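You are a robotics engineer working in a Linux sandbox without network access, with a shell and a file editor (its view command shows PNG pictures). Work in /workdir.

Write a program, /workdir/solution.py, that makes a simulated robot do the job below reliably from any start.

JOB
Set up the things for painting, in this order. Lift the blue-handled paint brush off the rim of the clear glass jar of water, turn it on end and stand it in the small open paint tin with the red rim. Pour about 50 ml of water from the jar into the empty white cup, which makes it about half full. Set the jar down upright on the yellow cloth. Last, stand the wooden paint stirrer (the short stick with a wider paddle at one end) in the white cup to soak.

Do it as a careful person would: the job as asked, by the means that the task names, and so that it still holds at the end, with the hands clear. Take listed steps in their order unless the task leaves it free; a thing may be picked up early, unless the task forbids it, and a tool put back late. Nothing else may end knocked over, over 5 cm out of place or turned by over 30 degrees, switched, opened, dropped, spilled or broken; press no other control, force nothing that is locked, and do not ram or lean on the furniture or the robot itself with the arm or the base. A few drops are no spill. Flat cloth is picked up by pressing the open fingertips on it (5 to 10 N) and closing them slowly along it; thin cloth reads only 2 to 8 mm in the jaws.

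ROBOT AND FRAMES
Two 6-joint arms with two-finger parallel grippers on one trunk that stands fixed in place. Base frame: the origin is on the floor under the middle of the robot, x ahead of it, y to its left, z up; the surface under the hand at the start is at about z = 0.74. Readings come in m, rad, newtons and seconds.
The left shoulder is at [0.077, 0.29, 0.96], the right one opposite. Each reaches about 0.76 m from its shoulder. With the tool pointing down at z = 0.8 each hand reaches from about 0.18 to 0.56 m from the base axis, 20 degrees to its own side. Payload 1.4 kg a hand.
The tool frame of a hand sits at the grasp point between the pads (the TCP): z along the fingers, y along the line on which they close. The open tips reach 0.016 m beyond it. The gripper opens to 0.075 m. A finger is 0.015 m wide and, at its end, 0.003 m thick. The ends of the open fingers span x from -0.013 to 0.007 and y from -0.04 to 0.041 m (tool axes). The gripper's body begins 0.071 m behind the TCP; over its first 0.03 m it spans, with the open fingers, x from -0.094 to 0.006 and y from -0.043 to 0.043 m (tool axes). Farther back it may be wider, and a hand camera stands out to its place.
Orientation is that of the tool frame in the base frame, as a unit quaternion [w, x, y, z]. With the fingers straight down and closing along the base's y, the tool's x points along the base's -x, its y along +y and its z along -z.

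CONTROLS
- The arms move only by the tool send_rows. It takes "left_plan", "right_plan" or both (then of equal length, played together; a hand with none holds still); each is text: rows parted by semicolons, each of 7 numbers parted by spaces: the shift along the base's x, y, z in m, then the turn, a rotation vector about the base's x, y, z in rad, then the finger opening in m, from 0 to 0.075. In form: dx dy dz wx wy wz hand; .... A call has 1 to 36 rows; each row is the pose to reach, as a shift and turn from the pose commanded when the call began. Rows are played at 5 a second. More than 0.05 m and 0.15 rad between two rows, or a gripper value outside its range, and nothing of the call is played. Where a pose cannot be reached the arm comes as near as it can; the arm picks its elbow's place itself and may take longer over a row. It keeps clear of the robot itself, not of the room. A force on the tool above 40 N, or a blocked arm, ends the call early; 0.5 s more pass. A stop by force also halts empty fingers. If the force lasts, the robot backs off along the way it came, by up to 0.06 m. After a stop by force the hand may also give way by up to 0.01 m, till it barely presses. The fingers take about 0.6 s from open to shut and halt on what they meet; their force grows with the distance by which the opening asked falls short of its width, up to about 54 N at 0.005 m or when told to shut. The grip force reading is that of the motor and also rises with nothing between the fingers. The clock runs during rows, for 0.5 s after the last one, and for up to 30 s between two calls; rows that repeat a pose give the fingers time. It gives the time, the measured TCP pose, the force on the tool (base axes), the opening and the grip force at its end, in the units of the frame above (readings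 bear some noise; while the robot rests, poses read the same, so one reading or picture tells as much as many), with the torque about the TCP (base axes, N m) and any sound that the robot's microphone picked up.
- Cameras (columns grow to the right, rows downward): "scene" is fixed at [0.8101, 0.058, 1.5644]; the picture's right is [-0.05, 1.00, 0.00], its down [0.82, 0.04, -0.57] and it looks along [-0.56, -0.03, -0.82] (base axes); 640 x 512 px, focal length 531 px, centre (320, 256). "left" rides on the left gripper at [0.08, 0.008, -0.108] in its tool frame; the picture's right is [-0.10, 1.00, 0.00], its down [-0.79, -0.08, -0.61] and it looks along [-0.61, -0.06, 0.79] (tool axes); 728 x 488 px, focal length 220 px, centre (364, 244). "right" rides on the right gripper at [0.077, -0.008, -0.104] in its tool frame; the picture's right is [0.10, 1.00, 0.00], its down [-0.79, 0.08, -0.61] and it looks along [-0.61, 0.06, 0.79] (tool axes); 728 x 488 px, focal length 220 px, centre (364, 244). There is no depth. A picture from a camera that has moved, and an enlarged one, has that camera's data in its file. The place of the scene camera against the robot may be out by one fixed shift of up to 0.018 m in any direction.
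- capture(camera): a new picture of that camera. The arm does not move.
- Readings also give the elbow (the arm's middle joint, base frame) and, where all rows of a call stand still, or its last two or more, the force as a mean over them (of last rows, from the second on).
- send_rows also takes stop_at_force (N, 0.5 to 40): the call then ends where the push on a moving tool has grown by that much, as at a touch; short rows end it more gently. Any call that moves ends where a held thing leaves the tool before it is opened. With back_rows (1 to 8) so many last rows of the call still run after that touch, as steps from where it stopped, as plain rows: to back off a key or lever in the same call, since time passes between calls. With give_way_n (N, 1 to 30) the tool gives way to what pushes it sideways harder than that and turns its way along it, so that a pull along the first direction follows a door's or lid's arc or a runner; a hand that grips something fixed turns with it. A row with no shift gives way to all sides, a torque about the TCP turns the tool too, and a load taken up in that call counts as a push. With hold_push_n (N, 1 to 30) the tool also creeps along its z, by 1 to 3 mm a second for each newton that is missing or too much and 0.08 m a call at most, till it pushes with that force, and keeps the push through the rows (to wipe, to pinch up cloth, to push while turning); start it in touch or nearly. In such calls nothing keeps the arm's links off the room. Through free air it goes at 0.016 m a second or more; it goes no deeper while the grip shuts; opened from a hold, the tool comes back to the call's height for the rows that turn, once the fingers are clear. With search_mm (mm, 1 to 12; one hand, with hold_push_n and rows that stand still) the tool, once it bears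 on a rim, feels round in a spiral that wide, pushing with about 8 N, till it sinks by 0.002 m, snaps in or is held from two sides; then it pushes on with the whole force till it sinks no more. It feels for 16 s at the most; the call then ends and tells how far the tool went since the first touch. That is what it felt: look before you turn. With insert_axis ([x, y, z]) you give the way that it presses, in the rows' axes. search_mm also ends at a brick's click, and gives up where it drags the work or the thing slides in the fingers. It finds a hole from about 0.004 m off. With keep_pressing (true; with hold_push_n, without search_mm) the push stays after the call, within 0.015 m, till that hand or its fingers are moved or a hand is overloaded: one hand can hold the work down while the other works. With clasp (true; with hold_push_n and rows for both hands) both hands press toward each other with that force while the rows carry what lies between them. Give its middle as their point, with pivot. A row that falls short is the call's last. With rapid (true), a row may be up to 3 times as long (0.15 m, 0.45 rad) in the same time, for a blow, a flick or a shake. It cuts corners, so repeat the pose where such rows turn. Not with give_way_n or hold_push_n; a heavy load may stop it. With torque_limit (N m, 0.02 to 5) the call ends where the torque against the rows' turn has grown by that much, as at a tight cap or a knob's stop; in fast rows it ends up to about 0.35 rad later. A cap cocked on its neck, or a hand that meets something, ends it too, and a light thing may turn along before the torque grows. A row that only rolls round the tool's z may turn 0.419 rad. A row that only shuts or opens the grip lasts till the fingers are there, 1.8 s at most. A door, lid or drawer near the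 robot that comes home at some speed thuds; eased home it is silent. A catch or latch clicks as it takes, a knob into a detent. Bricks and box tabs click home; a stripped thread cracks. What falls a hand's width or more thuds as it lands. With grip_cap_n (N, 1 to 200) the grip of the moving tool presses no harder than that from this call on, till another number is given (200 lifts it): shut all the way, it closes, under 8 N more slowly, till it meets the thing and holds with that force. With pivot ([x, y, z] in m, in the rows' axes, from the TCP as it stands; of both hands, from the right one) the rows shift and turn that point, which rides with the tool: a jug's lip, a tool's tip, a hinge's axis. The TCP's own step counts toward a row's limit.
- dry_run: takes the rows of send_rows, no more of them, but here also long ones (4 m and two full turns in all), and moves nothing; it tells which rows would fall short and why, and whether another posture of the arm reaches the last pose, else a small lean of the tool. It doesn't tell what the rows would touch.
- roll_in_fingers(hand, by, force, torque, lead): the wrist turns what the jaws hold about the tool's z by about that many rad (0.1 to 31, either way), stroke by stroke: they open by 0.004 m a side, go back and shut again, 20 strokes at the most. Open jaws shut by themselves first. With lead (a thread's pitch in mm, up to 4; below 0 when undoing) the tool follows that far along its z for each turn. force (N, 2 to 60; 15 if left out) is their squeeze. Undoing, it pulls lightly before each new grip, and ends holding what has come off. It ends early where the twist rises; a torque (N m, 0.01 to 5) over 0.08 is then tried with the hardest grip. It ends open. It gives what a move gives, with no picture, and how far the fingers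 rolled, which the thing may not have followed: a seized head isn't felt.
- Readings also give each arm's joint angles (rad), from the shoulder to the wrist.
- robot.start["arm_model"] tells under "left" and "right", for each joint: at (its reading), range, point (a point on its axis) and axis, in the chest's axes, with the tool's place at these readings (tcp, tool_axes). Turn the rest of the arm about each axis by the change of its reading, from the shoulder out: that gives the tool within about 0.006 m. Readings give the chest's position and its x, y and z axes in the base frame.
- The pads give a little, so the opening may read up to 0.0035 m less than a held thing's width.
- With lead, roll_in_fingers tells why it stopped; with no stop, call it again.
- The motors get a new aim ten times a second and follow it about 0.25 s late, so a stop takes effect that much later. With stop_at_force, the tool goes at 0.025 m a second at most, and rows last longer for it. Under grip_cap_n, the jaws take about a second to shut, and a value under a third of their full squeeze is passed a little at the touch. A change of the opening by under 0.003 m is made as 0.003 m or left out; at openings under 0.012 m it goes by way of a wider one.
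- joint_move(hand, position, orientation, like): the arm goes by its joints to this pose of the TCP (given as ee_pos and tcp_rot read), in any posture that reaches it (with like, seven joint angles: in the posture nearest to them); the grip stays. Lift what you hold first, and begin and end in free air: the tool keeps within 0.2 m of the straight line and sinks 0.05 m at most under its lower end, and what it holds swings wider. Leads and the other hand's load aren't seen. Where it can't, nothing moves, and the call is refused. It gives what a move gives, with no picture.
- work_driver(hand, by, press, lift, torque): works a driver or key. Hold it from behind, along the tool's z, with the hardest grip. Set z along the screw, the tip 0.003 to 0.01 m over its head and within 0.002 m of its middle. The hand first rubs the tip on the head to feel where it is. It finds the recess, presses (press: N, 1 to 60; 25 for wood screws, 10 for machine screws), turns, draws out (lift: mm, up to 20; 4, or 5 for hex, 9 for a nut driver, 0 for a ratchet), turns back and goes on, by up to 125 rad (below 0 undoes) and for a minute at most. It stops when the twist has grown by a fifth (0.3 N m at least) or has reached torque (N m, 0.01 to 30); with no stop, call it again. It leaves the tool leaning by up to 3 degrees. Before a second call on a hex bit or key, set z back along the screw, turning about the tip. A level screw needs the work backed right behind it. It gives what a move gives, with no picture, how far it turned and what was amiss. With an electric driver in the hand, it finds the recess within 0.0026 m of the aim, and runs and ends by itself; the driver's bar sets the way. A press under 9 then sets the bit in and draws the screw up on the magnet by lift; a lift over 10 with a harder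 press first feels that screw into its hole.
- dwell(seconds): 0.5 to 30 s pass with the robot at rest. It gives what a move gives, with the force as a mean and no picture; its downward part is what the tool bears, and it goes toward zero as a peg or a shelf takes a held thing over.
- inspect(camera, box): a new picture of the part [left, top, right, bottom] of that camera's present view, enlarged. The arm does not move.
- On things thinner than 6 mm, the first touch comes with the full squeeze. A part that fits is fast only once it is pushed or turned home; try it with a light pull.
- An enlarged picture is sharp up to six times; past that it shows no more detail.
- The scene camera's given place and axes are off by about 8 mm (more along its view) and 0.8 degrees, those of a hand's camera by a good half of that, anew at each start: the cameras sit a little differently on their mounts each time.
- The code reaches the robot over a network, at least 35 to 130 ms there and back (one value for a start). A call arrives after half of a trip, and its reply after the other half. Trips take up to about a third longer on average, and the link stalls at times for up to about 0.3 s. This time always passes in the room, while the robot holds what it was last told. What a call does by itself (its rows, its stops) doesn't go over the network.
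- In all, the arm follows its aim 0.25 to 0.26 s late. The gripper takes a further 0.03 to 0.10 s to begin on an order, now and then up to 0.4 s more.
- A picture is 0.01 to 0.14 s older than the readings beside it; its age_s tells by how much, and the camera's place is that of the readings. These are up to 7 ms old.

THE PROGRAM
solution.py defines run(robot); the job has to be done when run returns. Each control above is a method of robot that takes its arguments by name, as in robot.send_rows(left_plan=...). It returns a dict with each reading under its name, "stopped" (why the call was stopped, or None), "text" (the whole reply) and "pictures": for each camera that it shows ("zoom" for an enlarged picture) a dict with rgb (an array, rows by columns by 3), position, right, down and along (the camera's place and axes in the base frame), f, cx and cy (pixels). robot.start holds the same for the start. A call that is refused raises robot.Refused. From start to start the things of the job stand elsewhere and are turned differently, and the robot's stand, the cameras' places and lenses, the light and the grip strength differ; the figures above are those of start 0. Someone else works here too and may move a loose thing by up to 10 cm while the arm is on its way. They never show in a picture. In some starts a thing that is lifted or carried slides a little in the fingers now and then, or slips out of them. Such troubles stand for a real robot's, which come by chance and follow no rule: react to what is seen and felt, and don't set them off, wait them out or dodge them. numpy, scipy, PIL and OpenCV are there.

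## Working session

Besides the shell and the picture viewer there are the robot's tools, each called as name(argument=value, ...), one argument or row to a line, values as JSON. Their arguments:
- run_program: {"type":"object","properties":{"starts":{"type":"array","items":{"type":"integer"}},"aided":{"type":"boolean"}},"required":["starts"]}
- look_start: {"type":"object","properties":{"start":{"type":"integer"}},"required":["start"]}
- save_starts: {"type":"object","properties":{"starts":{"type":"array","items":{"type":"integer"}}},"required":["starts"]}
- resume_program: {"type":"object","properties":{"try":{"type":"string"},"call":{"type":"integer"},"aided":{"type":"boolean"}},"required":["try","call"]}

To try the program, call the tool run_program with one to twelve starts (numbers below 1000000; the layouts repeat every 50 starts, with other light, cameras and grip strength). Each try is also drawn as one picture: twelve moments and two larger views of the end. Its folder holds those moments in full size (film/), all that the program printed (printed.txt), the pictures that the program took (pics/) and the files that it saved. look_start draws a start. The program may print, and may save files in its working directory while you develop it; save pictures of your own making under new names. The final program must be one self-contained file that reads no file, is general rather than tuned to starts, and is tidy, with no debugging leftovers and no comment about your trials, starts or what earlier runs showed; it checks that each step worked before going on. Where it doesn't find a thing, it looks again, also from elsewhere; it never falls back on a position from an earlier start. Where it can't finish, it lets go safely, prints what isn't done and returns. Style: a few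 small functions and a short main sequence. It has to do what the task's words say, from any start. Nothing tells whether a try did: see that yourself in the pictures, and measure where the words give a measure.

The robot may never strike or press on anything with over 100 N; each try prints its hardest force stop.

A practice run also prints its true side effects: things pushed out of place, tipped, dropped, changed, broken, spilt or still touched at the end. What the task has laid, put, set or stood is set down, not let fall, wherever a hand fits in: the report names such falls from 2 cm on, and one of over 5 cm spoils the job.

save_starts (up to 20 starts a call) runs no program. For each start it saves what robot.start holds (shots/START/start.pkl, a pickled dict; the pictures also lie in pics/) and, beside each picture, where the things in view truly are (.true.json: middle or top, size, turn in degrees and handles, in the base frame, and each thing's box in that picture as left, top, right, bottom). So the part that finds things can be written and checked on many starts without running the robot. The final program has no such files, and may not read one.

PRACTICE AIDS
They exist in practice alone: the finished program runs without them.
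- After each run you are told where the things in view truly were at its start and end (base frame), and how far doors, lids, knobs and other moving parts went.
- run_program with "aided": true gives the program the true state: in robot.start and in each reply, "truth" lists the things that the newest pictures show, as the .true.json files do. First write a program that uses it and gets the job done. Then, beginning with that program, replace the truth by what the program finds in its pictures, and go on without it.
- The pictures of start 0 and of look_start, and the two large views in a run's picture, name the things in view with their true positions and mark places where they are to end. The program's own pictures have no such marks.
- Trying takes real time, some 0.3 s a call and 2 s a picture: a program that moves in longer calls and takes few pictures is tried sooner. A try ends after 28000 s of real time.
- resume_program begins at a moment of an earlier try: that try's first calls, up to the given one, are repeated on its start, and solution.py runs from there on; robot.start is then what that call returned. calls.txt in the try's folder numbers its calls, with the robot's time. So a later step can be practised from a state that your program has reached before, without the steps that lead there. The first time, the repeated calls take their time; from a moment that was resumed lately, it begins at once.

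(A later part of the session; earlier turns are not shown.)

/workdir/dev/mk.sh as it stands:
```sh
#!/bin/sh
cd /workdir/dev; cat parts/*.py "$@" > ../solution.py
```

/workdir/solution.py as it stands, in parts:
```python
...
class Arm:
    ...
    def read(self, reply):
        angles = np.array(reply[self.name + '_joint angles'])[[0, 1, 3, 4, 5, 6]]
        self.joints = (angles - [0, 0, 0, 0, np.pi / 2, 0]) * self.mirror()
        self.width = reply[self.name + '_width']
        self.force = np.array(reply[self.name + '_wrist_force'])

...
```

```bash
cd /workdir/dev && cat parts/85_jar.py parts/90_main.py; cat dbg.py; cat mkb.sh; cat x_b.py; cat show.py
```

```text
# ---------------------------------------------------------------- the water

BORE, LIP, JAR_FLOOR = 0.0295, 0.0265, 0.003
WANTED, TOO_LITTLE = 50, 42         # millilitres
CLING, WEIR = 15.0, 0.34            # ml that stand above the lip at rest; ml/s for each further ml ** 1.5
POUR_RATE, ROW = rad(7), 0.2        # rad/s; seconds


def gauge(bench, pose):
    """From each camera, the millilitres in the upright jar by the ring of the surface, and how far to trust that."""
    heights, readings = np.arange(0.02, 0.072, 0.00025), []
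    for view in bench.close_views(JAR, pose):
        near = nudge(scatter(3000, [0.005] * 3 + [0] * 3)) @ pose
        seen = frame(near[best_of([view], JAR.edges, near, 0.001)[:10], :3, 3].mean(0), pose[:3, :3])
        scores = fits(view, [arc(BORE, 0, 0, 175, 'line')], frame(apply(seen, np.outer(heights, Z))), 0.0008)[0]
        flat = 1 - unit(view.eye - JAR.middle(pose))[2] ** 2
        readings.append((1e6 * np.pi * BORE ** 2 * (heights[scores.argmax()] - JAR_FLOOR), max(scores.max(), 0) * flat))
    return readings


def middle_reading(readings):
    values, trust = np.transpose(sorted(readings))
    return np.interp(trust.sum() / 2, np.cumsum(trust) - trust / 2, values)


def cup_bore(height):
    return 0.0183 + height / 8


def water_in_cup(bench):
    """The millilitres in the cup, by the water line on its far wall; None if no line is seen."""
    place = bench.places[CUP]
    view = bench.close_views(CUP, place)[0]
    pose = refine([view], CUP, place, place, [0.006, 0.006, 0, 0, 0, 0])
    heights = np.arange(0.012, 0.052, 0.00025)
    scores = [fits(view, [arc(cup_bore(height), height, 180, 45, 'line')], pose[None], 0.001)[0, 0] for height in heights]
    if max(scores) > 0.55:
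        return 1e6 * np.pi * 8 / 3 * (cup_bore(heights[np.argmax(scores)]) ** 3 - cup_bore(0) ** 3)
    return None


def capacity(tilts):
    """The millilitres that fit into the jar at these tilts."""
    across, height = grid(span(BORE, 0.0005), np.arange(JAR_FLOOR, JAR.length, 0.0005) + 0.00025)
    chord = 2 * np.sqrt(np.maximum(np.interp(height, [0.07, 0.082], [BORE, LIP]) ** 2 - across ** 2, 0))
    below = (height - JAR.length) * np.cos(tilts[:, None]) < (across - LIP) * np.sin(tilts[:, None])
    return 1e6 * 0.0005 ** 2 * (below @ chord)


def stroke(water, portion):
    """The tilts, row by row, that pour a portion in one steady go; a trickle would run down the glass."""
    tilts = rad(np.arange(0, 95, 0.5))
    holds = capacity(tilts) + CLING
    first = tilts[np.argmax(holds < water)] - rad(8)
    for last in tilts[tilts > first + rad(10)]:
        rows = np.r_[np.arange(last, first, -POUR_RATE * ROW)[::-1], np.linspace(last, first - rad(5), 8)]
        left = water
        for hold in np.interp(np.arange(0, len(rows), 0.1), np.arange(len(rows)), np.interp(rows, tilts, holds)):
            left -= 0.1 * ROW * WEIR * max(left - hold, 0) ** 1.5
        if water - left > portion - 1:
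            break
    return rows


# ---------------------------------------------------------------- the jar

TILTS = rad([0, 20, 40, 60, 80])
LIP_AHEAD = 0.003       # of the cup's middle, as a weak stream curls back under the lip
SHOULDER = 0.062        # gripped higher up than this, the jar is held where it narrows


def pouring(cup, way, tilt):
    """Poses of the jar with its lip over the cup, high enough to clear the cup's rim.

    The way is the heading of the pour, and how far the jar is turned about itself from it.
    """
    height = (0.011 + (CUP.radius + LIP_AHEAD) * np.cos(tilt)) / np.sin(np.maximum(tilt, 0.01))
    return (frame(cup[:3, 3]) @ spin(2, way[0]) @ slide(LIP_AHEAD, 0, CUP.length + np.minimum(height, JAR.length + 0.035))
            @ spin(1, tilt) @ slide(-0.028, 0, -JAR.length) @ spin(2, way[1]))


def central(values):
    """Merits by heading, with a slight gain for having good neighbours."""
    return values + 0.1 * (values > 0) * np.minimum(np.roll(values, 1, 0), np.roll(values, -1, 0)).clip(0)


def best_pour(bench, arm, grip, start):
    """The merit of the best way to pour with the jar so gripped, coming from the tool pose start, and that way."""
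    way = np.array(grid(HEADINGS, rad(span(90, 30))))
    tools = pouring(bench.places[CUP], way[..., None], TILTS) @ inv(grip)
    values = np.minimum(merit(bench, arm, tools, 2 * JAR.radius, spare=[JAR]),
                        merit(bench, arm, tools, 2 * JAR.radius, (JAR, grip), spare=[JAR, CUP])).min(1)
    ranks = central(values.reshape(len(HEADINGS), -1)).ravel()
    ranks += (values > 0) * (directness(arm, start, tools[:, 0]) + 0.003 * (np.pi / 2 - abs(way[1])))
    return values[ranks.argmax()], way[:, ranks.argmax()]


def best_on_cloth(bench, arm, grip, start):
    spots, insets = bench.cloth
    return best_rest(bench, arm, (JAR, grip), start, spots, 0.15 * (insets.max() - insets))


def best_jar_grasp(bench):
    """The arm and grasp with which the jar is best poured from, if that is yet to do, and set on the cloth."""
    place, options = frame(bench.places[JAR][:3, 3]), []
    for arm, down, flip in itertools.product(bench.rig.arms, rad([31, 37, 45, 55]), (0, np.pi)):
        grasp = slide(z=0.048) @ spin(1, np.pi / 2 + down) @ spin(2, flip) @ slide(0.003, 0, 0)
        values = central(merit(bench, arm, approach(place @ spin(2, HEADINGS) @ grasp), OPEN, spare=[JAR]).min(1))
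        for heading in HEADINGS[(values > 0) & (values >= np.roll(values, 1)) & (values > np.roll(values, -1))]:
            stages, tools = [values[HEADINGS == heading][0]], [place @ spin(2, heading) @ grasp]
            if bench.poured < TOO_LITTLE:
                value, way = best_pour(bench, arm, inv(grasp), tools[-1])
                stages, tools = stages + [value], tools + [pouring(bench.places[CUP], way, 0) @ grasp]
            value, rest = best_on_cloth(bench, arm, inv(grasp), tools[-1])
            stages, tools = stages + [value], tools + [rest @ grasp]
            direct = min(directness(arm, *pair) for pair in zip(tools, tools[1:]))
            if min(stages) > 0:
                options.append((min(stages) + 0.1 * sum(stages) + direct - 0.002 * down * flip, arm, heading, grasp))
    if not options:
        raise Trouble('no hand can take the jar to the cup and the cloth')
    _, arm, heading, grasp = max(options, key=lambda option: option[0])
    bench.places[JAR] = place @ spin(2, heading)
    return arm, bench.places[JAR] @ grasp


def take_jar(bench):
    """The arm that holds the jar, after picking it up if need be."""
    arm = holder(bench, JAR)
    if not arm:
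        bench.readings += gauge(bench, bench.find(JAR))
        bench.find_cloth()
        arm, grasp = best_jar_grasp(bench)
        pick_up(bench, arm, JAR, grasp)
    return arm


def check_tilt(bench, arm):
    """Measures how far the tipped jar truly leans, as each degree changes what runs out."""
    check_grip(bench, arm, turning=False)
    pose, angles = arm.held_pose(), rad(span(9, 0.5))
    about = pointing(JAR.middle(pose), pose[:3, 2], -Z)
    turned, scores = about @ spin(1, angles) @ inv(about) @ pose, -0.6 * abs(angles) - 0.02 * (abs(angles) > 0.001)
    for view in bench.close_views(JAR, pose):
        shifts = frame(np.transpose(grid(span(0.004, 0.0005), span(0.004, 0.0005))) @ view.pose[:3, :2].T)
        poses = (shifts @ turned[:, None]).reshape(-1, 4, 4)
        scores += fits(view, JAR.edges[:3], poses, 0.0012)[0].reshape(len(angles), -1).max(1)
    arm.held = JAR, inv(arm.pose()) @ turned[scores.argmax()]


def pour_portion(bench, arm, portion, shortfall):
    """Takes the jar to the cup, pours from it and rights it again; tells what was in it before."""
    value, way = best_pour(bench, arm, arm.held[1], arm.pose())
    if value <= 0:
        raise Awkward('the jar cannot be tipped over the cup')

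    def joints(tilts):
        return arm.solve(tool_for(arm, pouring(bench.places[CUP], way, tilts)))

    travel(bench, arm, tool_for(arm, pouring(bench.confirm(CUP), way, 0)), 0.6)
    arm.line(tool_for(arm, pouring(bench.confirm(CUP), way, 0)), 0.3)
    if check_grip(bench, arm) < JAR.enough or inv(arm.held[1])[2, 3] > SHOULDER:
        raise Awkward('the jar does not sit well in the fingers')
    water = middle_reading(bench.readings + gauge(bench, arm.held_pose()))
    tilts = stroke(water - shortfall, portion)
    try:
        arm.follow(joints(np.linspace(0, tilts[0], 25)), 0.5)
        check_tilt(bench, arm)
        arm.line(tool_for(arm, pouring(bench.confirm(CUP), way, tilts[0])), 0.3)
        bench.readings = []
        arm.play(joints(tilts))
        bench.rig.robot.dwell(seconds=2)
    finally:
        if arm.held:
            arm.follow(joints(np.linspace(np.arccos(arm.held_pose()[2, 2]), 0, 25)), 0.5)
    return water


def pour(bench):
    """Pours into the cup, and adds to it if that gave too little."""
    bench.find(CUP)
    arm, shortfall = take_jar(bench), 0
    for _ in range(3):
        before = pour_portion(bench, arm, WANTED - bench.poured, shortfall)
        uncover(bench, arm, CUP.middle(bench.places[CUP]))
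        bench.readings = gauge(bench, arm.held_pose())
        bench.poured = water_in_cup(bench) or bench.poured + before - middle_reading(bench.readings)
        print(f'the cup holds about {bench.poured:.0f} ml')
        if bench.poured >= TOO_LITTLE:
            return
        shortfall += 0.2 * min(WANTED - bench.poured, 15)
    raise Trouble(f'only {bench.poured:.0f} ml have got into the cup')


def set_jar_down(bench):
    """Sets the jar on the cloth."""
    arm = take_jar(bench)
    bench.find_cloth()
    value, rest = best_on_cloth(bench, arm, arm.held[1], arm.pose())
    if value <= 0:
        raise Awkward('the jar cannot be brought to the cloth')
    hover(bench, arm, rest)
    if not bench.on_cloth(rest):
        raise Retry('the cloth is not where it was')
    set_down(bench, arm, rest)
    park(bench, arm)
    if not bench.on_cloth(bench.find(JAR)):
        raise Retry('the jar is not well on the cloth')


# ---------------------------------------------------------------- the job

STEPS = [('stand the brush in the tin', lambda bench: stand_in(bench, BRUSH, TIN)),
         ('pour 50 ml of water into the cup', pour),
         ('set the jar on the cloth', set_jar_down),
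         ('stand the stirrer in the cup', lambda bench: stand_in(bench, STIRRER, CUP))]


def survey(rig):
    bench = Bench(rig)
    for shape in (TIN, CUP, BRUSH):
        bench.find(shape)
    bench.places[JAR] = slide(*BRUSH.middle(bench.places[BRUSH])[:2], BENCH)
    for shape in (JAR, STIRRER):
        bench.find(shape)
    bench.map_clutter()
    bench.find_cloth()
    return bench


def free_hands(bench):
    """Puts down whatever is held and takes both hands out of the way."""
    for arm in bench.rig.arms:
        if arm.held:
            put_aside(bench, arm)
        park(bench, arm)


def persist(step, bench):
    """Does a step, and takes it up anew where something has moved or slipped."""
    awkward = False
    for _ in range(8):
        try:
            if awkward:
                free_hands(bench)
            return step(bench)
        except (Retry, bench.rig.robot.Refused) as reason:
            print(f'{reason}; trying again')
            awkward = isinstance(reason, Awkward)
    raise Trouble('it went wrong too often')


def run(robot):
    bench, left = None, list(STEPS)
    try:
        rig = Rig(robot)
        calibrate(rig)
        bench = survey(rig)
        while left:
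            persist(left[0][1], bench)
            print('done:', left.pop(0)[0])
        for stick, vessel in ((BRUSH, TIN), (STIRRER, CUP)):
            if not stands_in(bench, stick, vessel):
                raise Trouble(f'the {stick.name} no longer stands in the {vessel.name}')
    except (Trouble, Retry, robot.Refused) as reason:
        print(f'stopping: {reason}', *(f'not done: {name}' for name, _ in left), sep='\n')
        if bench:
            with contextlib.suppress(Trouble):
                persist(free_hands, bench)


# ===== debug wrapper
import pickle,time,traceback,os,builtins,copy
np.set_printoptions(precision=1,suppress=True,linewidth=200)
LOG=open('log.txt','w'); ST={'truth':{},'n':0,'views':[],'clock':0,'t0':time.time(),'calls':0}
def mem(): return '%dMB'%(__import__('resource').getrusage(0).ru_maxrss/1024)
def log(*a): builtins.print(' '.join(' '.join(['%.0f'%ST['clock']]+[str(x) for x in a]).replace('array','').replace('[ ','[').replace('np.float64','').split()),file=LOG,flush=True)
def print(*a,**k):
    log('PRINT',*a)
    if not str(a[0]).startswith(('done','each')): builtins.print(*a)
NAMES={'cup':'mixing cup','tin':'paint pot','jar':'water jar','brush':'paint brush','stirrer':'paint stirrer'}
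SH={s.name:s for s in (CUP,TIN,JAR,BRUSH,STIRRER)}
class Spy:
    def __init__(s,r): s.r=r; s.start=r.start; s.Refused=r.Refused
    def __getattr__(s,k):
        def f(**kw):
            ST['calls']+=1; r=getattr(s.r,k)(**kw); ST['clock']=r.get('clock',ST['clock']); ST['text']=r['text']
            for t in r.get('truth') or []: ST['truth'][t['name']]=t
            if r.get('stopped'): log('STOPPED',r['stopped'])
            if 'sound' in r or 'thud' in r['text']: log('SOUND',r.get('sound'))
            return r
        return f
_look=Rig.look
def look(self,arm=None,at=None,size=0.1):
    v=_look(self,arm,at,size); v.n=ST['n']; ST['n']+=1; v.cam=arm.name if arm else 'scene'
    if hasattr(self,'cal'):
        cv2.imwrite('v%03d.jpg'%v.n,np.clip(v.rgb[:,:,::-1],0,255).astype(np.uint8),[1,97]); v.meta=dict(n=v.n,lens=v.lens,pose=v.pose,cam=v.cam,clock=ST['clock']); ST['views'].append(v.meta)
    return v
Rig.look=look
_cert=certainty; _refine=refine; FITS=[]
def refine(views,shape,pose,about,spread):
    p=_refine(views,shape,pose,about,spread); FITS.append(dict(views=[v.n for v in views],shape=shape.name,prior=pose,about=about,spread=spread,pose=p,each=[0],tools=[a.pose() for a in ST['rig'].arms])); return p
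_prop=propped
def propped(views,shape,pose):
    p=_prop(views,shape,pose); FITS[-1]['pose']=p; return p
def certainty(views,shape,p):
    r=_cert(views,shape,p); t=ST['truth'].get(NAMES[shape.name]); f=[f for f in FITS if f['pose'] is p]
    if not f or len(views)<len(f[-1]['views']): return r
    f=f[-1]; sh,tu=gap(f['prior'],p); each=[_cert([v],shape,p) for v in views]; f.update(truth=t,each=[r[0]],seen=r[1])
    log('fit',shape.name,'v%d'%views[0].n,'%.2f/%.1f'%r,'('+' '.join('%s%.0f/%.0f'%(v.cam[0],100*e[0]*max(.6/max(e[1],.01),1),10*e[1]) for v,e in zip(views,each))+')','d',sh*1e3,'%.0f'%np.degrees(np.linalg.norm(tu)),'tilt %.0f'%np.degrees(np.arccos(np.clip(p[2,2],-1,1))),'err',(shape.middle(p)-t['centre'])*1e3 if t else '',t and t['tilt'],t and t['foot_top_z'][0])
    return r
_views=Bench.views
def views(self,*a):
    V=_views(self,*a)
    for v in V: cv2.imwrite('o%03d.png'%v.n,(v.open*255).astype(np.uint8)); v.meta['weight']=v.weight
    return V
Bench.views=views
def checkpoint(name,b):
    r=b.rig; arms=[{k:v for k,v in a.__dict__.items() if k!='robot'} for a in r.arms]
    for a in arms: a['held']=a['held'] and (a['held'][0].name,a['held'][1])
    pickle.dump(dict(arms=arms,rig={k:v for k,v in r.__dict__.items() if k in('pictures','casts','scene_errors','cal')},bench={k:v for k,v in b.__dict__.items() if k not in('rig','places')},places={s.name:p for s,p in b.places.items()},calls=ST['calls']),open('ck%d.pkl'%ST['calls'],'wb')); log('CHECKPOINT',name,ST['calls'],mem())
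def restore(robot,path):
    d=pickle.load(open(path,'rb')); r=Rig.__new__(Rig); r.__dict__.update(d['rig']); r.robot=robot; r.arms=[]; r.sightings=[]
    for a in d['arms']:
        x=Arm.__new__(Arm); x.__dict__.update(a); x.robot=robot; x.held=x.held and (SH[x.held[0]],x.held[1]); r.arms.append(x)
    b=Bench(r); b.__dict__.update(d['bench']); b.places={SH[k]:p for k,p in d['places'].items()}; ST['rig']=r; ST['calls']=d['calls']; return b
def wrap(name,owner=None,res=lambda r,*a:''):
    f=getattr(owner,name) if owner else globals()[name]
    def g(*a,**k):
        t=time.time(); r=f(*a,**k); log(name,'#%d'%ST.get('calls',0),res(r,*a),'(%.0fs)'%(time.time()-t)); return r
    setattr(owner,name,g) if owner else globals().__setitem__(name,g)
wrap('reach',Arm,lambda r,a,t,*_:(r,a.name,gap(a.pose(),t)[0]*1e3,'w%.1f'%(a.width*1e3),a.force))
wrap('grip',Arm,lambda r,a,*_:'w%.1f'%(a.width*1e3))
wrap('touch_down',Arm,lambda r,a,*_:(r,(a.pose()@a.held[1] if a.held else a.pose())[:3,3]*1e3,a.force))
wrap('travel',None,lambda r,b,a,*_:(a.name,np.degrees(a.joints)))
wrap('best_stick_grasp',None,lambda r,*_:r[1] and (round(r[0],3),r[1].name,np.degrees(r[1].solve(r[2]))))
wrap('best_jar_grasp',None,lambda r,*_:(r[0].name,np.degrees(r[0].solve(r[1])),'down %.0f'%np.degrees(np.arcsin(-r[1][2,2]))))
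wrap('pick_up',None,lambda r,b,a,s,*_:checkpoint('holding '+s.name,b))
wrap('persist',None,lambda r,s,b:checkpoint('step',b))
wrap('survey',None,lambda r,*_:checkpoint('survey',r))
_cal=calibrate
def calibrate(rig):
    ST['rig']=rig; _cal(rig); rig.cal=True; log('calibrated #%d'%ST['calls'],mem(),'%.0fs'%(time.time()-ST['t0']),[len(s['pixels'][0]) for s in rig.sightings])
_run=run
def run(robot):
    try: experiment(Spy(robot)) if 'experiment' in globals() else _run(Spy(robot))
    except Exception: print(traceback.format_exc()[-330:])
    pickle.dump(dict(views=ST['views'],fits=FITS),open('dbg.pkl','wb')); log('end %.0fs'%(time.time()-ST['t0']),mem())
_send=Arm.send
def send(self,rows,**k):
    j0=self.joints; r=_send(self,rows,**k)
    if abs(self.joints-rows[-1]).max()>rad(4): log('SHORT',self.name,'from',np.degrees(j0),'mid',np.degrees(rows[len(rows)//2]),'want',np.degrees(rows[-1]),'got',np.degrees(self.joints),ST['text'][:300].replace('\n',' '))
    return r
Arm.send=send
def lip_log(b,arm,tag):
    P=arm.held_pose(); ax=P[:3,2]; d=unit(ax*(X+Y))
    low=unit(d-ax*(d@ax)); F=np.stack([d,np.cross(Z,d),Z])
    lip=P[:3,3]+ax*JAR.length+0.028*low-b.places[CUP][:3,3]-CUP.length*Z
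    tj,tc=ST['truth'].get('water jar'),ST['truth'].get('mixing cup')
    true=np.array(tj['centre'])+ax*JAR.length/2+0.028*low-np.array(tc['centre'])-CUP.length/2*Z if tj and tc else lip*0
    log('LIP',tag,'tilt %.1f'%np.degrees(np.arccos(P[2,2])),tj and tj['tilt'],'est',F@lip*1e3,'true',F@true*1e3)
_binit=Bench.__init__
def binit(self,rig): _binit(self,rig); ST['bench']=self
Bench.__init__=binit
_send2=Arm.send
def send2(self,rows,**k):
    r=_send2(self,rows,**k)
    if self.held and self.held[0] is JAR and self.held_pose()[2,2]<0.9: lip_log(ST['bench'],self,'%d rows'%len(rows))
    return r
Arm.send=send2
wrap('gauge',None,lambda r,*_:np.array(r).ravel()*np.tile([1,100],len(r)))
wrap('water_in_cup',None,lambda r,*_:(r,ST['n']))
wrap('stroke',None,lambda r,w,p:(round(w,1),round(p,1),np.degrees([r[0],r.max()]),len(r)))
wrap('on_cloth',Bench,lambda r,*_:r)
wrap('check_tilt',None,lambda r,b,a:lip_log(b,a,'checked'))
# usage: mkb.sh run call
cat > x_b.py <<EOT


def experiment(robot):
    b=restore(robot,'/workdir/runs/$1/ck$2.pkl'); ST['bench']=b
    for a in b.rig.arms: a.read(robot.start)
    old=Arm.send
    def send(self,rows,**k):
        r=old(self,rows,**k)
        if np.linalg.norm((self.pose()-b.places[TIN])[:2,3])<0.04 and self.pose()[2,3]<0.93 and ${3:-0}:
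            robot.capture(camera='scene'); t=ST['truth']['paint brush']; p=ST['truth']['paint pot']; P=self.pose()
            log('T',t['tilt'],np.array(t['centre'])*1e3,t['foot_top_z'][0],'tin',np.array(p['centre'][:2])*1e3,'tcp',P[:3,3]*1e3,'pitch %.1f'%np.degrees(np.arcsin(-P[2,2])),'w%.0f'%(self.width*1e3))
        return r
    Arm.send=send
    persist(STEPS[0][1],b); t=ST['truth']['paint brush']; print('brush',t['tilt'],t['centre'])
EOT
./mk.sh dbg.py x_b.py


def experiment(robot):
    b=restore(robot,'/workdir/runs/042_start108/ck123.pkl'); ST['bench']=b
    for a in b.rig.arms: a.read(robot.start)
    old=Arm.send
    def send(self,rows,**k):
        r=old(self,rows,**k)
        if np.linalg.norm((self.pose()-b.places[TIN])[:2,3])<0.04 and self.pose()[2,3]<0.93 and 1:
            robot.capture(camera='scene'); t=ST['truth']['paint brush']; p=ST['truth']['paint pot']; P=self.pose()
            log('T',t['tilt'],np.array(t['centre'])*1e3,t['foot_top_z'][0],'tin',np.array(p['centre'][:2])*1e3,'tcp',P[:3,3]*1e3,'pitch %.1f'%np.degrees(np.arcsin(-P[2,2])),'w%.0f'%(self.width*1e3))
        return r
    Arm.send=send
    persist(STEPS[0][1],b); t=ST['truth']['paint brush']; print('brush',t['tilt'],t['centre'])
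exec(open('/workdir/dev/lib.py').read())
ims=[]
for a in sys.argv[2:]:
    r,ns=a.split(':'); ims+=Run(r).show(eval('['+ns+']'),not os.environ.get('PLAIN'))
c=int(sys.argv[1]); w=min(1600//c,640); sheet(ims,c,size=(int(w*0.75),w))
```

```bash
cd /workdir/dev && cp parts_bak6/80_sticks.py parts/80_sticks.py && diff -r parts parts_bak6; ./mk.sh dbg.py && python -c "import ast;ast.parse(open('/workdir/solution.py').read())" && cat sm.py
```

```text
# compact summary of runs
import sys,re,glob
for r in sys.argv[1:]:
  for d in sorted(glob.glob(f'/workdir/runs/{r}')):
    L=open(d+'/log.txt').read().splitlines(); o=[]
    for i,l in enumerate(L):
        if re.search(r'STOPPED|SOUND|PRINT (?!each|done)',l): o.append(re.sub(r'(\d+\.\d)\d+',r'\1',l.replace('PRINT ',''))[:90])
        m=re.match(r'(\d+) touch_down #(\d+) \((\w+), \(\[([^\]]*)',l)
        if m: o.append('td#%s%s%s'%(m[2],'' if m[3]=='True' else '!',' '+m[4].split()[-1].strip(',')))
    print(d.split('/')[-1],'|'.join(o))
```

run_program(
  starts=[124,125,126,127,128,129,130,131],
  aided=true,
)

```text
start 124: the program ran to its end; ended at 394 s after 321 calls; force stops 0; side effects: none; picture: runs/045_start124/film.png
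truly, at the start (base frame, m): paint brush middle [0.356, 0.071, 0.83], turned -90.0 degrees; paint pot middle [0.295, 0.233, 0.763], turned -26.0 degrees; water jar middle [0.355, 0.07, 0.782], turned -90.0 degrees; mixing cup middle [0.316, -0.078, 0.77], turned 3.0 degrees; yellow duster middle [0.573, 0.106, 0.74], its own corners [[0.473, 0.21, 0.741], [0.467, 0.012, 0.741], [0.666, 0.006, 0.742], [0.672, 0.203, 0.741]], 100% lying open; paint stirrer middle [0.268, -0.145, 0.744], turned -7.0 degrees; model skip middle [0.48, -0.045, 0.763], turned 0.0 degrees; spare wheel middle [0.47, -0.295, 0.751], turned -90.0 degrees; model timber middle [0.535, -0.188, 0.747], turned -85.0 degrees; model timber middle [0.56, -0.125, 0.747], turned -104.0 degrees; model timber middle [0.55, -0.21, 0.747], turned -86.0 degrees; cup of nuts middle [0.605, -0.035, 0.77], turned -90.0 degrees
truly, at the end (base frame, m): paint brush middle [0.303, 0.215, 0.823], turned 129.0 degrees; paint pot middle [0.296, 0.229, 0.763], turned -25.0 degrees; water jar middle [0.547, 0.095, 0.783], turned 180.0 degrees; mixing cup middle [0.315, -0.077, 0.77], turned 3.0 degrees; yellow duster middle [0.572, 0.105, 0.74], its own corners [[0.472, 0.209, 0.741], [0.467, 0.012, 0.741], [0.665, 0.005, 0.742], [0.671, 0.202, 0.741]], 100% lying open; paint stirrer middle [0.306, -0.062, 0.798], turned -63.0 degrees; far cab door middle [0.349, -0.595, 0.899], turned to 0.0 degrees (shut 0.0, open 80.0); spare wheel middle [0.47, -0.295, 0.751], turned -90.0 degrees; green battery middle [0.48, -0.4, 0.75], turned -86.0 degrees; model truck middle [0.262, -0.807, 0.885], turned -90.0 degrees; spare floor panel middle [0.495, 0.4, 0.744], turned -90.0 degrees; stray screw middle [0.432, -0.107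, 0.742], turned -106.0 degrees; model timber middle [0.535, -0.188, 0.747], turned -85.0 degrees; model timber middle [0.55, -0.21, 0.747], turned -86.0 degrees
truly, parts that move: far cab door turns from 0 (shut) to 80 (open) degrees: 0 at the start, 0 to 0 on the way, 0 at the end; near cab door turns from 0 (shut) to 80 (open) degrees: 0 at the start, 0 to 0 on the way, 0 at the end; truck front wheels turns from 0 (shut) to 360 (open) degrees: -0 at the start, -0 to -0 on the way, -0 at the end
the cup holds about 43 ml
the stirrer had to be laid where it is easier to take; trying again

start 125: the program ran to its end; ended at 378 s after 309 calls; force stops 0; side effects: none; picture: runs/045_start125/film.png
truly, at the start (base frame, m): paint brush middle [0.456, 0.071, 0.83], turned -90.0 degrees; paint pot middle [0.376, 0.143, 0.763], turned 159.0 degrees; water jar middle [0.455, 0.07, 0.782], turned -90.0 degrees; mixing cup middle [0.432, -0.056, 0.77], turned -120.0 degrees; yellow duster middle [0.673, 0.106, 0.74], its own corners [[0.573, 0.21, 0.741], [0.567, 0.012, 0.741], [0.766, 0.006, 0.742], [0.772, 0.203, 0.741]], 100% lying open; paint stirrer middle [0.407, -0.259, 0.744], turned 54.0 degrees; model skip middle [0.58, -0.045, 0.763], turned 0.0 degrees; stray screw middle [0.53, 0.305, 0.742], turned -35.0 degrees; spare wheel middle [0.57, -0.295, 0.751], turned -90.0 degrees; model timber middle [0.635, -0.188, 0.747], turned -85.0 degrees; model timber middle [0.65, -0.21, 0.747], turned -86.0 degrees; model timber middle [0.66, -0.125, 0.747], turned -104.0 degrees
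truly, at the end (base frame, m): paint brush middle [0.369, 0.172, 0.806], turned -80.0 degrees; paint pot middle [0.375, 0.139, 0.763], turned 161.0 degrees; water jar middle [0.665, 0.09, 0.783], turned -127.0 degrees; mixing cup middle [0.432, -0.056, 0.77], turned -120.0 degrees; yellow duster middle [0.673, 0.106, 0.74], its own corners [[0.573, 0.21, 0.741], [0.567, 0.012, 0.741], [0.766, 0.006, 0.742], [0.772, 0.203, 0.741]], 100% lying open; paint stirrer middle [0.43, -0.039, 0.798], turned -80.0 degrees; near cab door middle [0.275, -0.595, 0.899], turned to 0.0 degrees (shut 0.0, open 80.0); far cab door middle [0.449, -0.595, 0.899], turned to 0.0 degrees (shut 0.0, open 80.0); model truck middle [0.362, -0.807, 0.885], turned -90.0 degrees; truck front wheels middle [0.362, -0.615, 0.783], turned to -0.0 degrees (shut 0.0, open 360.0); stray screw middle [0.53, 0.305, 0.742], turned -35.0 degrees
truly, parts that move: near cab door turns from 0 (shut) to 80 (open) degrees: 0 at the start, 0 to 0 on the way, 0 at the end; far cab door turns from 0 (shut) to 80 (open) degrees: 0 at the start, 0 to 0 on the way, 0 at the end; truck front wheels turns from 0 (shut) to 360 (open) degrees: -0 at the start, -0 to -0 on the way, -0 at the end
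the cup holds about 53 ml

start 126: the program ran to its end; ended at 388 s after 317 calls; force stops 0; side effects: none; picture: runs/045_start126/film.png
truly, at the start (base frame, m): paint brush middle [0.456, 0.021, 0.83], turned -90.0 degrees; paint pot middle [0.367, 0.103, 0.763], turned -107.0 degrees; water jar middle [0.455, 0.02, 0.782], turned -90.0 degrees; mixing cup middle [0.456, -0.09, 0.77], turned -156.0 degrees; yellow duster middle [0.673, 0.056, 0.74], its own corners [[0.573, 0.16, 0.741], [0.567, -0.038, 0.741], [0.766, -0.044, 0.742], [0.772, 0.153, 0.741]], 100% lying open; paint stirrer middle [0.426, -0.268, 0.744], turned 30.0 degrees; model skip middle [0.58, -0.095, 0.763], turned 0.0 degrees; spare wheel middle [0.57, -0.345, 0.751], turned -90.0 degrees; model timber middle [0.635, -0.238, 0.747], turned -85.0 degrees
truly, at the end (base frame, m): paint brush middle [0.374, 0.137, 0.806], turned -96.0 degrees; paint pot middle [0.367, 0.103, 0.763], turned -107.0 degrees; water jar middle [0.634, 0.032, 0.783], turned -75.0 degrees; mixing cup middle [0.456, -0.09, 0.77], turned -156.0 degrees; yellow duster middle [0.673, 0.056, 0.74], its own corners [[0.573, 0.16, 0.741], [0.567, -0.038, 0.741], [0.766, -0.044, 0.742], [0.772, 0.153, 0.741]], 100% lying open; paint stirrer middle [0.47, -0.101, 0.798], turned 136.0 degrees; near cab door middle [0.275, -0.645, 0.899], turned to 0.0 degrees (shut 0.0, open 80.0); far cab door middle [0.449, -0.645, 0.899], turned to 0.0 degrees (shut 0.0, open 80.0)
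truly, parts that move: near cab door turns from 0 (shut) to 80 (open) degrees: 0 at the start, 0 to 0 on the way, 0 at the end; far cab door turns from 0 (shut) to 80 (open) degrees: 0 at the start, 0 to 0 on the way, 0 at the end
the cup holds about 51 ml

start 127: the program ran to its end; ended at 367 s after 331 calls; force stops 0; side effects: none; picture: runs/045_start127/film.png
truly, at the start (base frame, m): paint brush middle [0.456, 0.071, 0.83], turned -90.0 degrees; paint pot middle [0.457, 0.166, 0.763], turned 9.0 degrees; water jar middle [0.455, 0.07, 0.782], turned -90.0 degrees; mixing cup middle [0.365, -0.028, 0.77], turned 73.0 degrees; yellow duster middle [0.673, 0.106, 0.74], its own corners [[0.573, 0.21, 0.741], [0.567, 0.012, 0.741], [0.766, 0.006, 0.742], [0.772, 0.203, 0.741]], 100% lying open; paint stirrer middle [0.353, -0.164, 0.744], turned 142.0 degrees; model skip middle [0.58, -0.045, 0.763], turned 0.0 degrees; stray screw middle [0.541, -0.231, 0.742], turned 20.0 degrees; spare floor panel middle [0.595, 0.4, 0.744], turned -90.0 degrees; loading ramp middle [0.57, 0.627, 0.746], turned -90.0 degrees
truly, at the end (base frame, m): paint brush middle [0.477, 0.176, 0.823], turned -136.0 degrees; paint pot middle [0.463, 0.167, 0.763], turned 11.0 degrees; water jar middle [0.656, 0.122, 0.783], turned -68.0 degrees; mixing cup middle [0.369, -0.027, 0.77], turned 74.0 degrees; yellow duster middle [0.673, 0.106, 0.74], its own corners [[0.573, 0.21, 0.741], [0.567, 0.012, 0.741], [0.766, 0.006, 0.742], [0.772, 0.203, 0.741]], 100% lying open; paint stirrer middle [0.37, -0.01, 0.798], turned -88.0 degrees; near cab door middle [0.275, -0.595, 0.899], turned to 0.0 degrees (shut 0.0, open 80.0); far cab door middle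 [0.449, -0.595, 0.899], turned to 0.0 degrees (shut 0.0, open 80.0); model truck middle [0.362, -0.807, 0.885], turned -90.0 degrees; truck front wheels middle [0.362, -0.615, 0.783], turned to -0.0 degrees (shut 0.0, open 360.0); stray screw middle [0.53, 0.305, 0.742], turned -35.0 degrees
truly, parts that move: far cab door turns from 0 (shut) to 80 (open) degrees: 0 at the start, 0 to 0 on the way, 0 at the end; truck front wheels turns from 0 (shut) to 360 (open) degrees: -0 at the start, -0 to -0 on the way, -0 at the end; near cab door turns from 0 (shut) to 80 (open) degrees: 0 at the start, 0 to 0 on the way, 0 at the end; charger start button slides from 0 (shut) to 2 (open) mm: -0 at the start, -0 to -0 on the way, -0 at the end
the cup holds about 49 ml
the stirrer is not where it was; trying again

start 128: the program ran to its end; ended at 379 s after 309 calls; force stops 0; side effects: none; picture: runs/045_start128/film.png
truly, at the start (base frame, m): paint brush middle [0.406, 0.071, 0.83], turned -90.0 degrees; paint pot middle [0.452, 0.215, 0.763], turned -133.0 degrees; water jar middle [0.405, 0.07, 0.782], turned -90.0 degrees; mixing cup middle [0.415, -0.112, 0.77], turned -52.0 degrees; yellow duster middle [0.623, 0.106, 0.74], its own corners [[0.523, 0.21, 0.741], [0.517, 0.012, 0.741], [0.716, 0.006, 0.742], [0.722, 0.203, 0.741]], 100% lying open; paint stirrer middle [0.391, -0.224, 0.744], turned 168.0 degrees; stray screw middle [0.482, -0.107, 0.742], turned -106.0 degrees; stray screw middle [0.491, -0.231, 0.742], turned 20.0 degrees; model skip middle [0.53, -0.045, 0.763], turned 0.0 degrees; spare wheel middle [0.52, -0.295, 0.751], turned -90.0 degrees; model timber middle [0.585, -0.188, 0.747], turned -85.0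 degrees; model timber middle [0.6, -0.21, 0.747], turned -86.0 degrees; model timber middle [0.61, -0.125, 0.747], turned -104.0 degrees; green battery middle [0.53, -0.4, 0.75], turned -86.0 degrees; spare floor panel middle [0.545, 0.4, 0.744], turned -90.0 degrees; model pallet middle [0.625, -0.305, 0.745], turned -99.0 degrees
truly, at the end (base frame, m): paint brush middle [0.457, 0.233, 0.823], turned -116.0 degrees; paint pot middle [0.452, 0.216, 0.763], turned -133.0 degrees; water jar middle [0.579, 0.082, 0.783], turned -118.0 degrees; mixing cup middle [0.415, -0.112, 0.77], turned -52.0 degrees; yellow duster middle [0.623, 0.106, 0.74], its own corners [[0.523, 0.21, 0.741], [0.517, 0.012, 0.741], [0.716, 0.006, 0.742], [0.722, 0.203, 0.741]], 100% lying open; paint stirrer middle [0.433, -0.113, 0.798], turned 173.0 degrees; near cab door middle [0.225, -0.595, 0.899], turned to 0.0 degrees (shut 0.0, open 80.0); far cab door middle [0.399, -0.595, 0.899], turned to 0.0 degrees (shut 0.0, open 80.0); model truck middle [0.312, -0.807, 0.885], turned -90.0 degrees; stray screw middle [0.491, -0.231, 0.742], turned 20.0 degrees; truck front wheels middle [0.312, -0.615, 0.783], turned to -0.0 degrees (shut 0.0, open 360.0); spare wheel middle [0.52, -0.295, 0.751], turned -90.0 degrees; green battery middle [0.53, -0.4, 0.75], turned -86.0 degrees; spare floor panel middle [0.545, 0.4, 0.744], turned -90.0 degrees
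truly, parts that move: far cab door turns from 0 (shut) to 80 (open) degrees: 0 at the start, 0 to 0 on the way, 0 at the end; truck front wheels turns from 0 (shut) to 360 (open) degrees: -0 at the start, -0 to -0 on the way, -0 at the end; near cab door turns from 0 (shut) to 80 (open) degrees: 0 at the start, 0 to 0 on the way, 0 at the end
the cup holds about 52 ml

start 129: the program ran to its end; ended at 375 s after 313 calls; force stops 0; side effects: none; picture: runs/045_start129/film.png
truly, at the start (base frame, m): paint brush middle [0.52, -0.016, 0.83], turned -45.0 degrees; paint pot middle [0.37, 0.079, 0.763], turned -39.0 degrees; water jar middle [0.52, -0.017, 0.782], turned -45.0 degrees; mixing cup middle [0.525, -0.144, 0.77], turned 130.0 degrees; yellow duster middle [0.648, 0.162, 0.74], its own corners [[0.504, 0.165, 0.741], [0.64, 0.021, 0.741], [0.785, 0.157, 0.742], [0.649, 0.301, 0.741]], 100% lying open; paint stirrer middle [0.599, -0.276, 0.744], turned -78.0 degrees; spare floor panel middle [0.385, 0.315, 0.744], turned -45.0 degrees; stray screw middle [0.262, 0.323, 0.742], turned -66.0 degrees; loading ramp middle [0.207, 0.458, 0.746], turned -45.0 degrees; sanding block middle [0.435, 0.456, 0.753], turned 43.0 degrees; plywood bracket blank middle [0.332, 0.481, 0.742], turned -58.0 degrees
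truly, at the end (base frame, m): paint brush middle [0.367, 0.062, 0.823], turned 88.0 degrees; paint pot middle [0.369, 0.078, 0.763], turned -40.0 degrees; water jar middle [0.654, 0.114, 0.783], turned -22.0 degrees; mixing cup middle [0.525, -0.144, 0.77], turned 130.0 degrees; yellow duster middle [0.648, 0.162, 0.74], its own corners [[0.504, 0.165, 0.741], [0.64, 0.021, 0.741], [0.785, 0.157, 0.742], [0.649, 0.301, 0.741]], 100% lying open; paint stirrer middle [0.536, -0.157, 0.797], turned 133.0 degrees; stray screw middle [0.262, 0.323, 0.742], turned -66.0 degrees; spare floor panel middle [0.385, 0.315, 0.744], turned -45.0 degrees; loading ramp middle [0.207, 0.458, 0.746], turned -45.0 degrees; plywood bracket blank middle [0.332, 0.481, 0.742], turned -58.0 degrees; sanding block middle [0.435, 0.456, 0.753], turned 43.0 degrees; red bracket blank middle [0.307, 0.559, 0.742], turned -21.0 degrees; white bracket blank middle [0.23, 0.583, 0.742], turned -45.0 degrees; drill switch middle [0.418, 0.552, 0.754], turned to -0.0 degrees (shut 0.0, open 24.0); drill chuck middle [0.437, 0.649, 0.861], turned to 0.0 degrees (shut 0.0, open 360.0); drill feed handle middle [0.471, 0.68, 0.969], slid to -0.0 (shut 0.0, open 0.03)
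truly, parts that move: drill switch turns from 0 (shut) to 24 (open) degrees: -0 at the start, -0 to -0 on the way, -0 at the end; drill chuck turns from 0 (shut) to 360 (open) degrees: 0 at the start, 0 to 0 on the way, 0 at the end; drill feed handle slides from 0 (shut) to 30 (open) mm: -0 at the start, -0 to -0 on the way, -0 at the end
the cup holds about 47 ml

start 130: the program ran to its end; ended at 364 s after 308 calls; force stops 0; side effects: none; picture: runs/045_start130/film.png
truly, at the start (base frame, m): paint brush middle [0.456, 0.071, 0.83], turned -90.0 degrees; paint pot middle [0.449, 0.224, 0.763], turned -157.0 degrees; water jar middle [0.455, 0.07, 0.782], turned -90.0 degrees; mixing cup middle [0.47, -0.12, 0.77], turned -176.0 degrees; yellow duster middle [0.673, 0.106, 0.74], its own corners [[0.573, 0.21, 0.741], [0.567, 0.012, 0.741], [0.766, 0.006, 0.742], [0.772, 0.203, 0.741]], 100% lying open; paint stirrer middle [0.319, -0.163, 0.744], turned 169.0 degrees; stray screw middle [0.532, -0.107, 0.742], turned -106.0 degrees; model skip middle [0.58, -0.045, 0.763], turned 0.0 degrees; spare wheel middle [0.57, -0.295, 0.751], turned -90.0 degrees; model timber middle [0.635, -0.188, 0.747], turned -85.0 degrees; model timber middle [0.65, -0.21, 0.747], turned -86.0 degrees; model timber middle [0.66, -0.125, 0.747], turned -104.0 degrees
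truly, at the end (base frame, m): paint brush middle [0.441, 0.25, 0.805], turned -73.0 degrees; paint pot middle [0.45, 0.217, 0.763], turned -153.0 degrees; water jar middle [0.647, 0.064, 0.783], turned -114.0 degrees; mixing cup middle [0.473, -0.119, 0.77], turned -174.0 degrees; yellow duster middle [0.673, 0.106, 0.74], its own corners [[0.573, 0.21, 0.741], [0.567, 0.012, 0.741], [0.766, 0.006, 0.742], [0.772, 0.203, 0.741]], 100% lying open; paint stirrer middle [0.477, -0.102, 0.797], turned -103.0 degrees; near cab door middle [0.275, -0.595, 0.899], turned to 0.0 degrees (shut 0.0, open 80.0); far cab door middle [0.449, -0.595, 0.899], turned to 0.0 degrees (shut 0.0, open 80.0); model truck middle [0.362, -0.807, 0.885], turned -90.0 degrees; truck front wheels middle [0.362, -0.615, 0.783], turned to -0.0 degrees (shut 0.0, open 360.0); stray screw middle [0.541, -0.231, 0.742], turned 20.0 degrees
truly, parts that move: far cab door turns from 0 (shut) to 80 (open) degrees: 0 at the start, 0 to 0 on the way, 0 at the end; truck front wheels turns from 0 (shut) to 360 (open) degrees: -0 at the start, -0 to -0 on the way, -0 at the end; near cab door turns from 0 (shut) to 80 (open) degrees: 0 at the start, 0 to 0 on the way, 0 at the end
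the cup holds about 48 ml

start 131: the program ran to its end; ended at 406 s after 319 calls; force stops 0; side effects: none; picture: runs/045_start131/film.png
truly, at the start (base frame, m): paint brush middle [0.356, 0.121, 0.83], turned -90.0 degrees; paint pot middle [0.386, 0.302, 0.763], turned -73.0 degrees; water jar middle [0.355, 0.12, 0.782], turned -90.0 degrees; mixing cup middle [0.359, 0.02, 0.77], turned -67.0 degrees; yellow duster middle [0.573, 0.156, 0.74], its own corners [[0.473, 0.26, 0.741], [0.467, 0.062, 0.741], [0.666, 0.056, 0.742], [0.672, 0.253, 0.741]], 100% lying open; paint stirrer middle [0.299, -0.168, 0.744], turned 21.0 degrees; model skip middle [0.48, 0.005, 0.763], turned 0.0 degrees; stray screw middle [0.441, -0.181, 0.742], turned 20.0 degrees; spare wheel middle [0.47, -0.245, 0.751], turned -90.0 degrees; model timber middle [0.535, -0.138, 0.747], turned -85.0 degrees; spare floor panel middle [0.495, 0.45, 0.744], turned -90.0 degrees; model timber middle [0.56, -0.075, 0.747], turned -104.0 degrees; model timber middle [0.55, -0.16, 0.747], turned -86.0 degrees; cup of nuts middle [0.605, 0.015, 0.77], turned -90.0 degrees; green battery middle [0.48, -0.35, 0.75], turned -86.0 degrees
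truly, at the end (base frame, m): paint brush middle [0.396, 0.317, 0.823], turned -109.0 degrees; paint pot middle [0.389, 0.304, 0.763], turned -74.0 degrees; water jar middle [0.568, 0.156, 0.783], turned -30.0 degrees; mixing cup middle [0.359, 0.02, 0.77], turned -67.0 degrees; yellow duster middle [0.573, 0.156, 0.74], its own corners [[0.473, 0.26, 0.741], [0.467, 0.062, 0.741], [0.666, 0.056, 0.742], [0.672, 0.253, 0.741]], 100% lying open; paint stirrer middle [0.353, 0.036, 0.797], turned -70.0 degrees; far cab door middle [0.349, -0.545, 0.899], turned to 0.0 degrees (shut 0.0, open 80.0); model truck middle [0.262, -0.757, 0.885], turned -90.0 degrees; spare wheel middle [0.47, -0.245, 0.751], turned -90.0 degrees; green battery middle [0.48, -0.35, 0.75], turned -86.0 degrees; stray screw middle [0.441, -0.181, 0.742], turned 20.0 degrees; spare floor panel middle [0.495, 0.45, 0.744], turned -90.0 degrees
truly, parts that move: far cab door turns from 0 (shut) to 80 (open) degrees: 0 at the start, 0 to 0 on the way, 0 at the end; near cab door turns from 0 (shut) to 80 (open) degrees: 0 at the start, 0 to 0 on the way, 0 at the end; truck front wheels turns from 0 (shut) to 360 (open) degrees: -0 at the start, -0 to -0 on the way, -0 at the end; charger start button slides from 0 (shut) to 2 (open) mm: -0 at the start, -0 to -0 on the way, -0 at the end
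the cup holds about 51 ml
the stirrer had to be laid where it is easier to take; trying again
```

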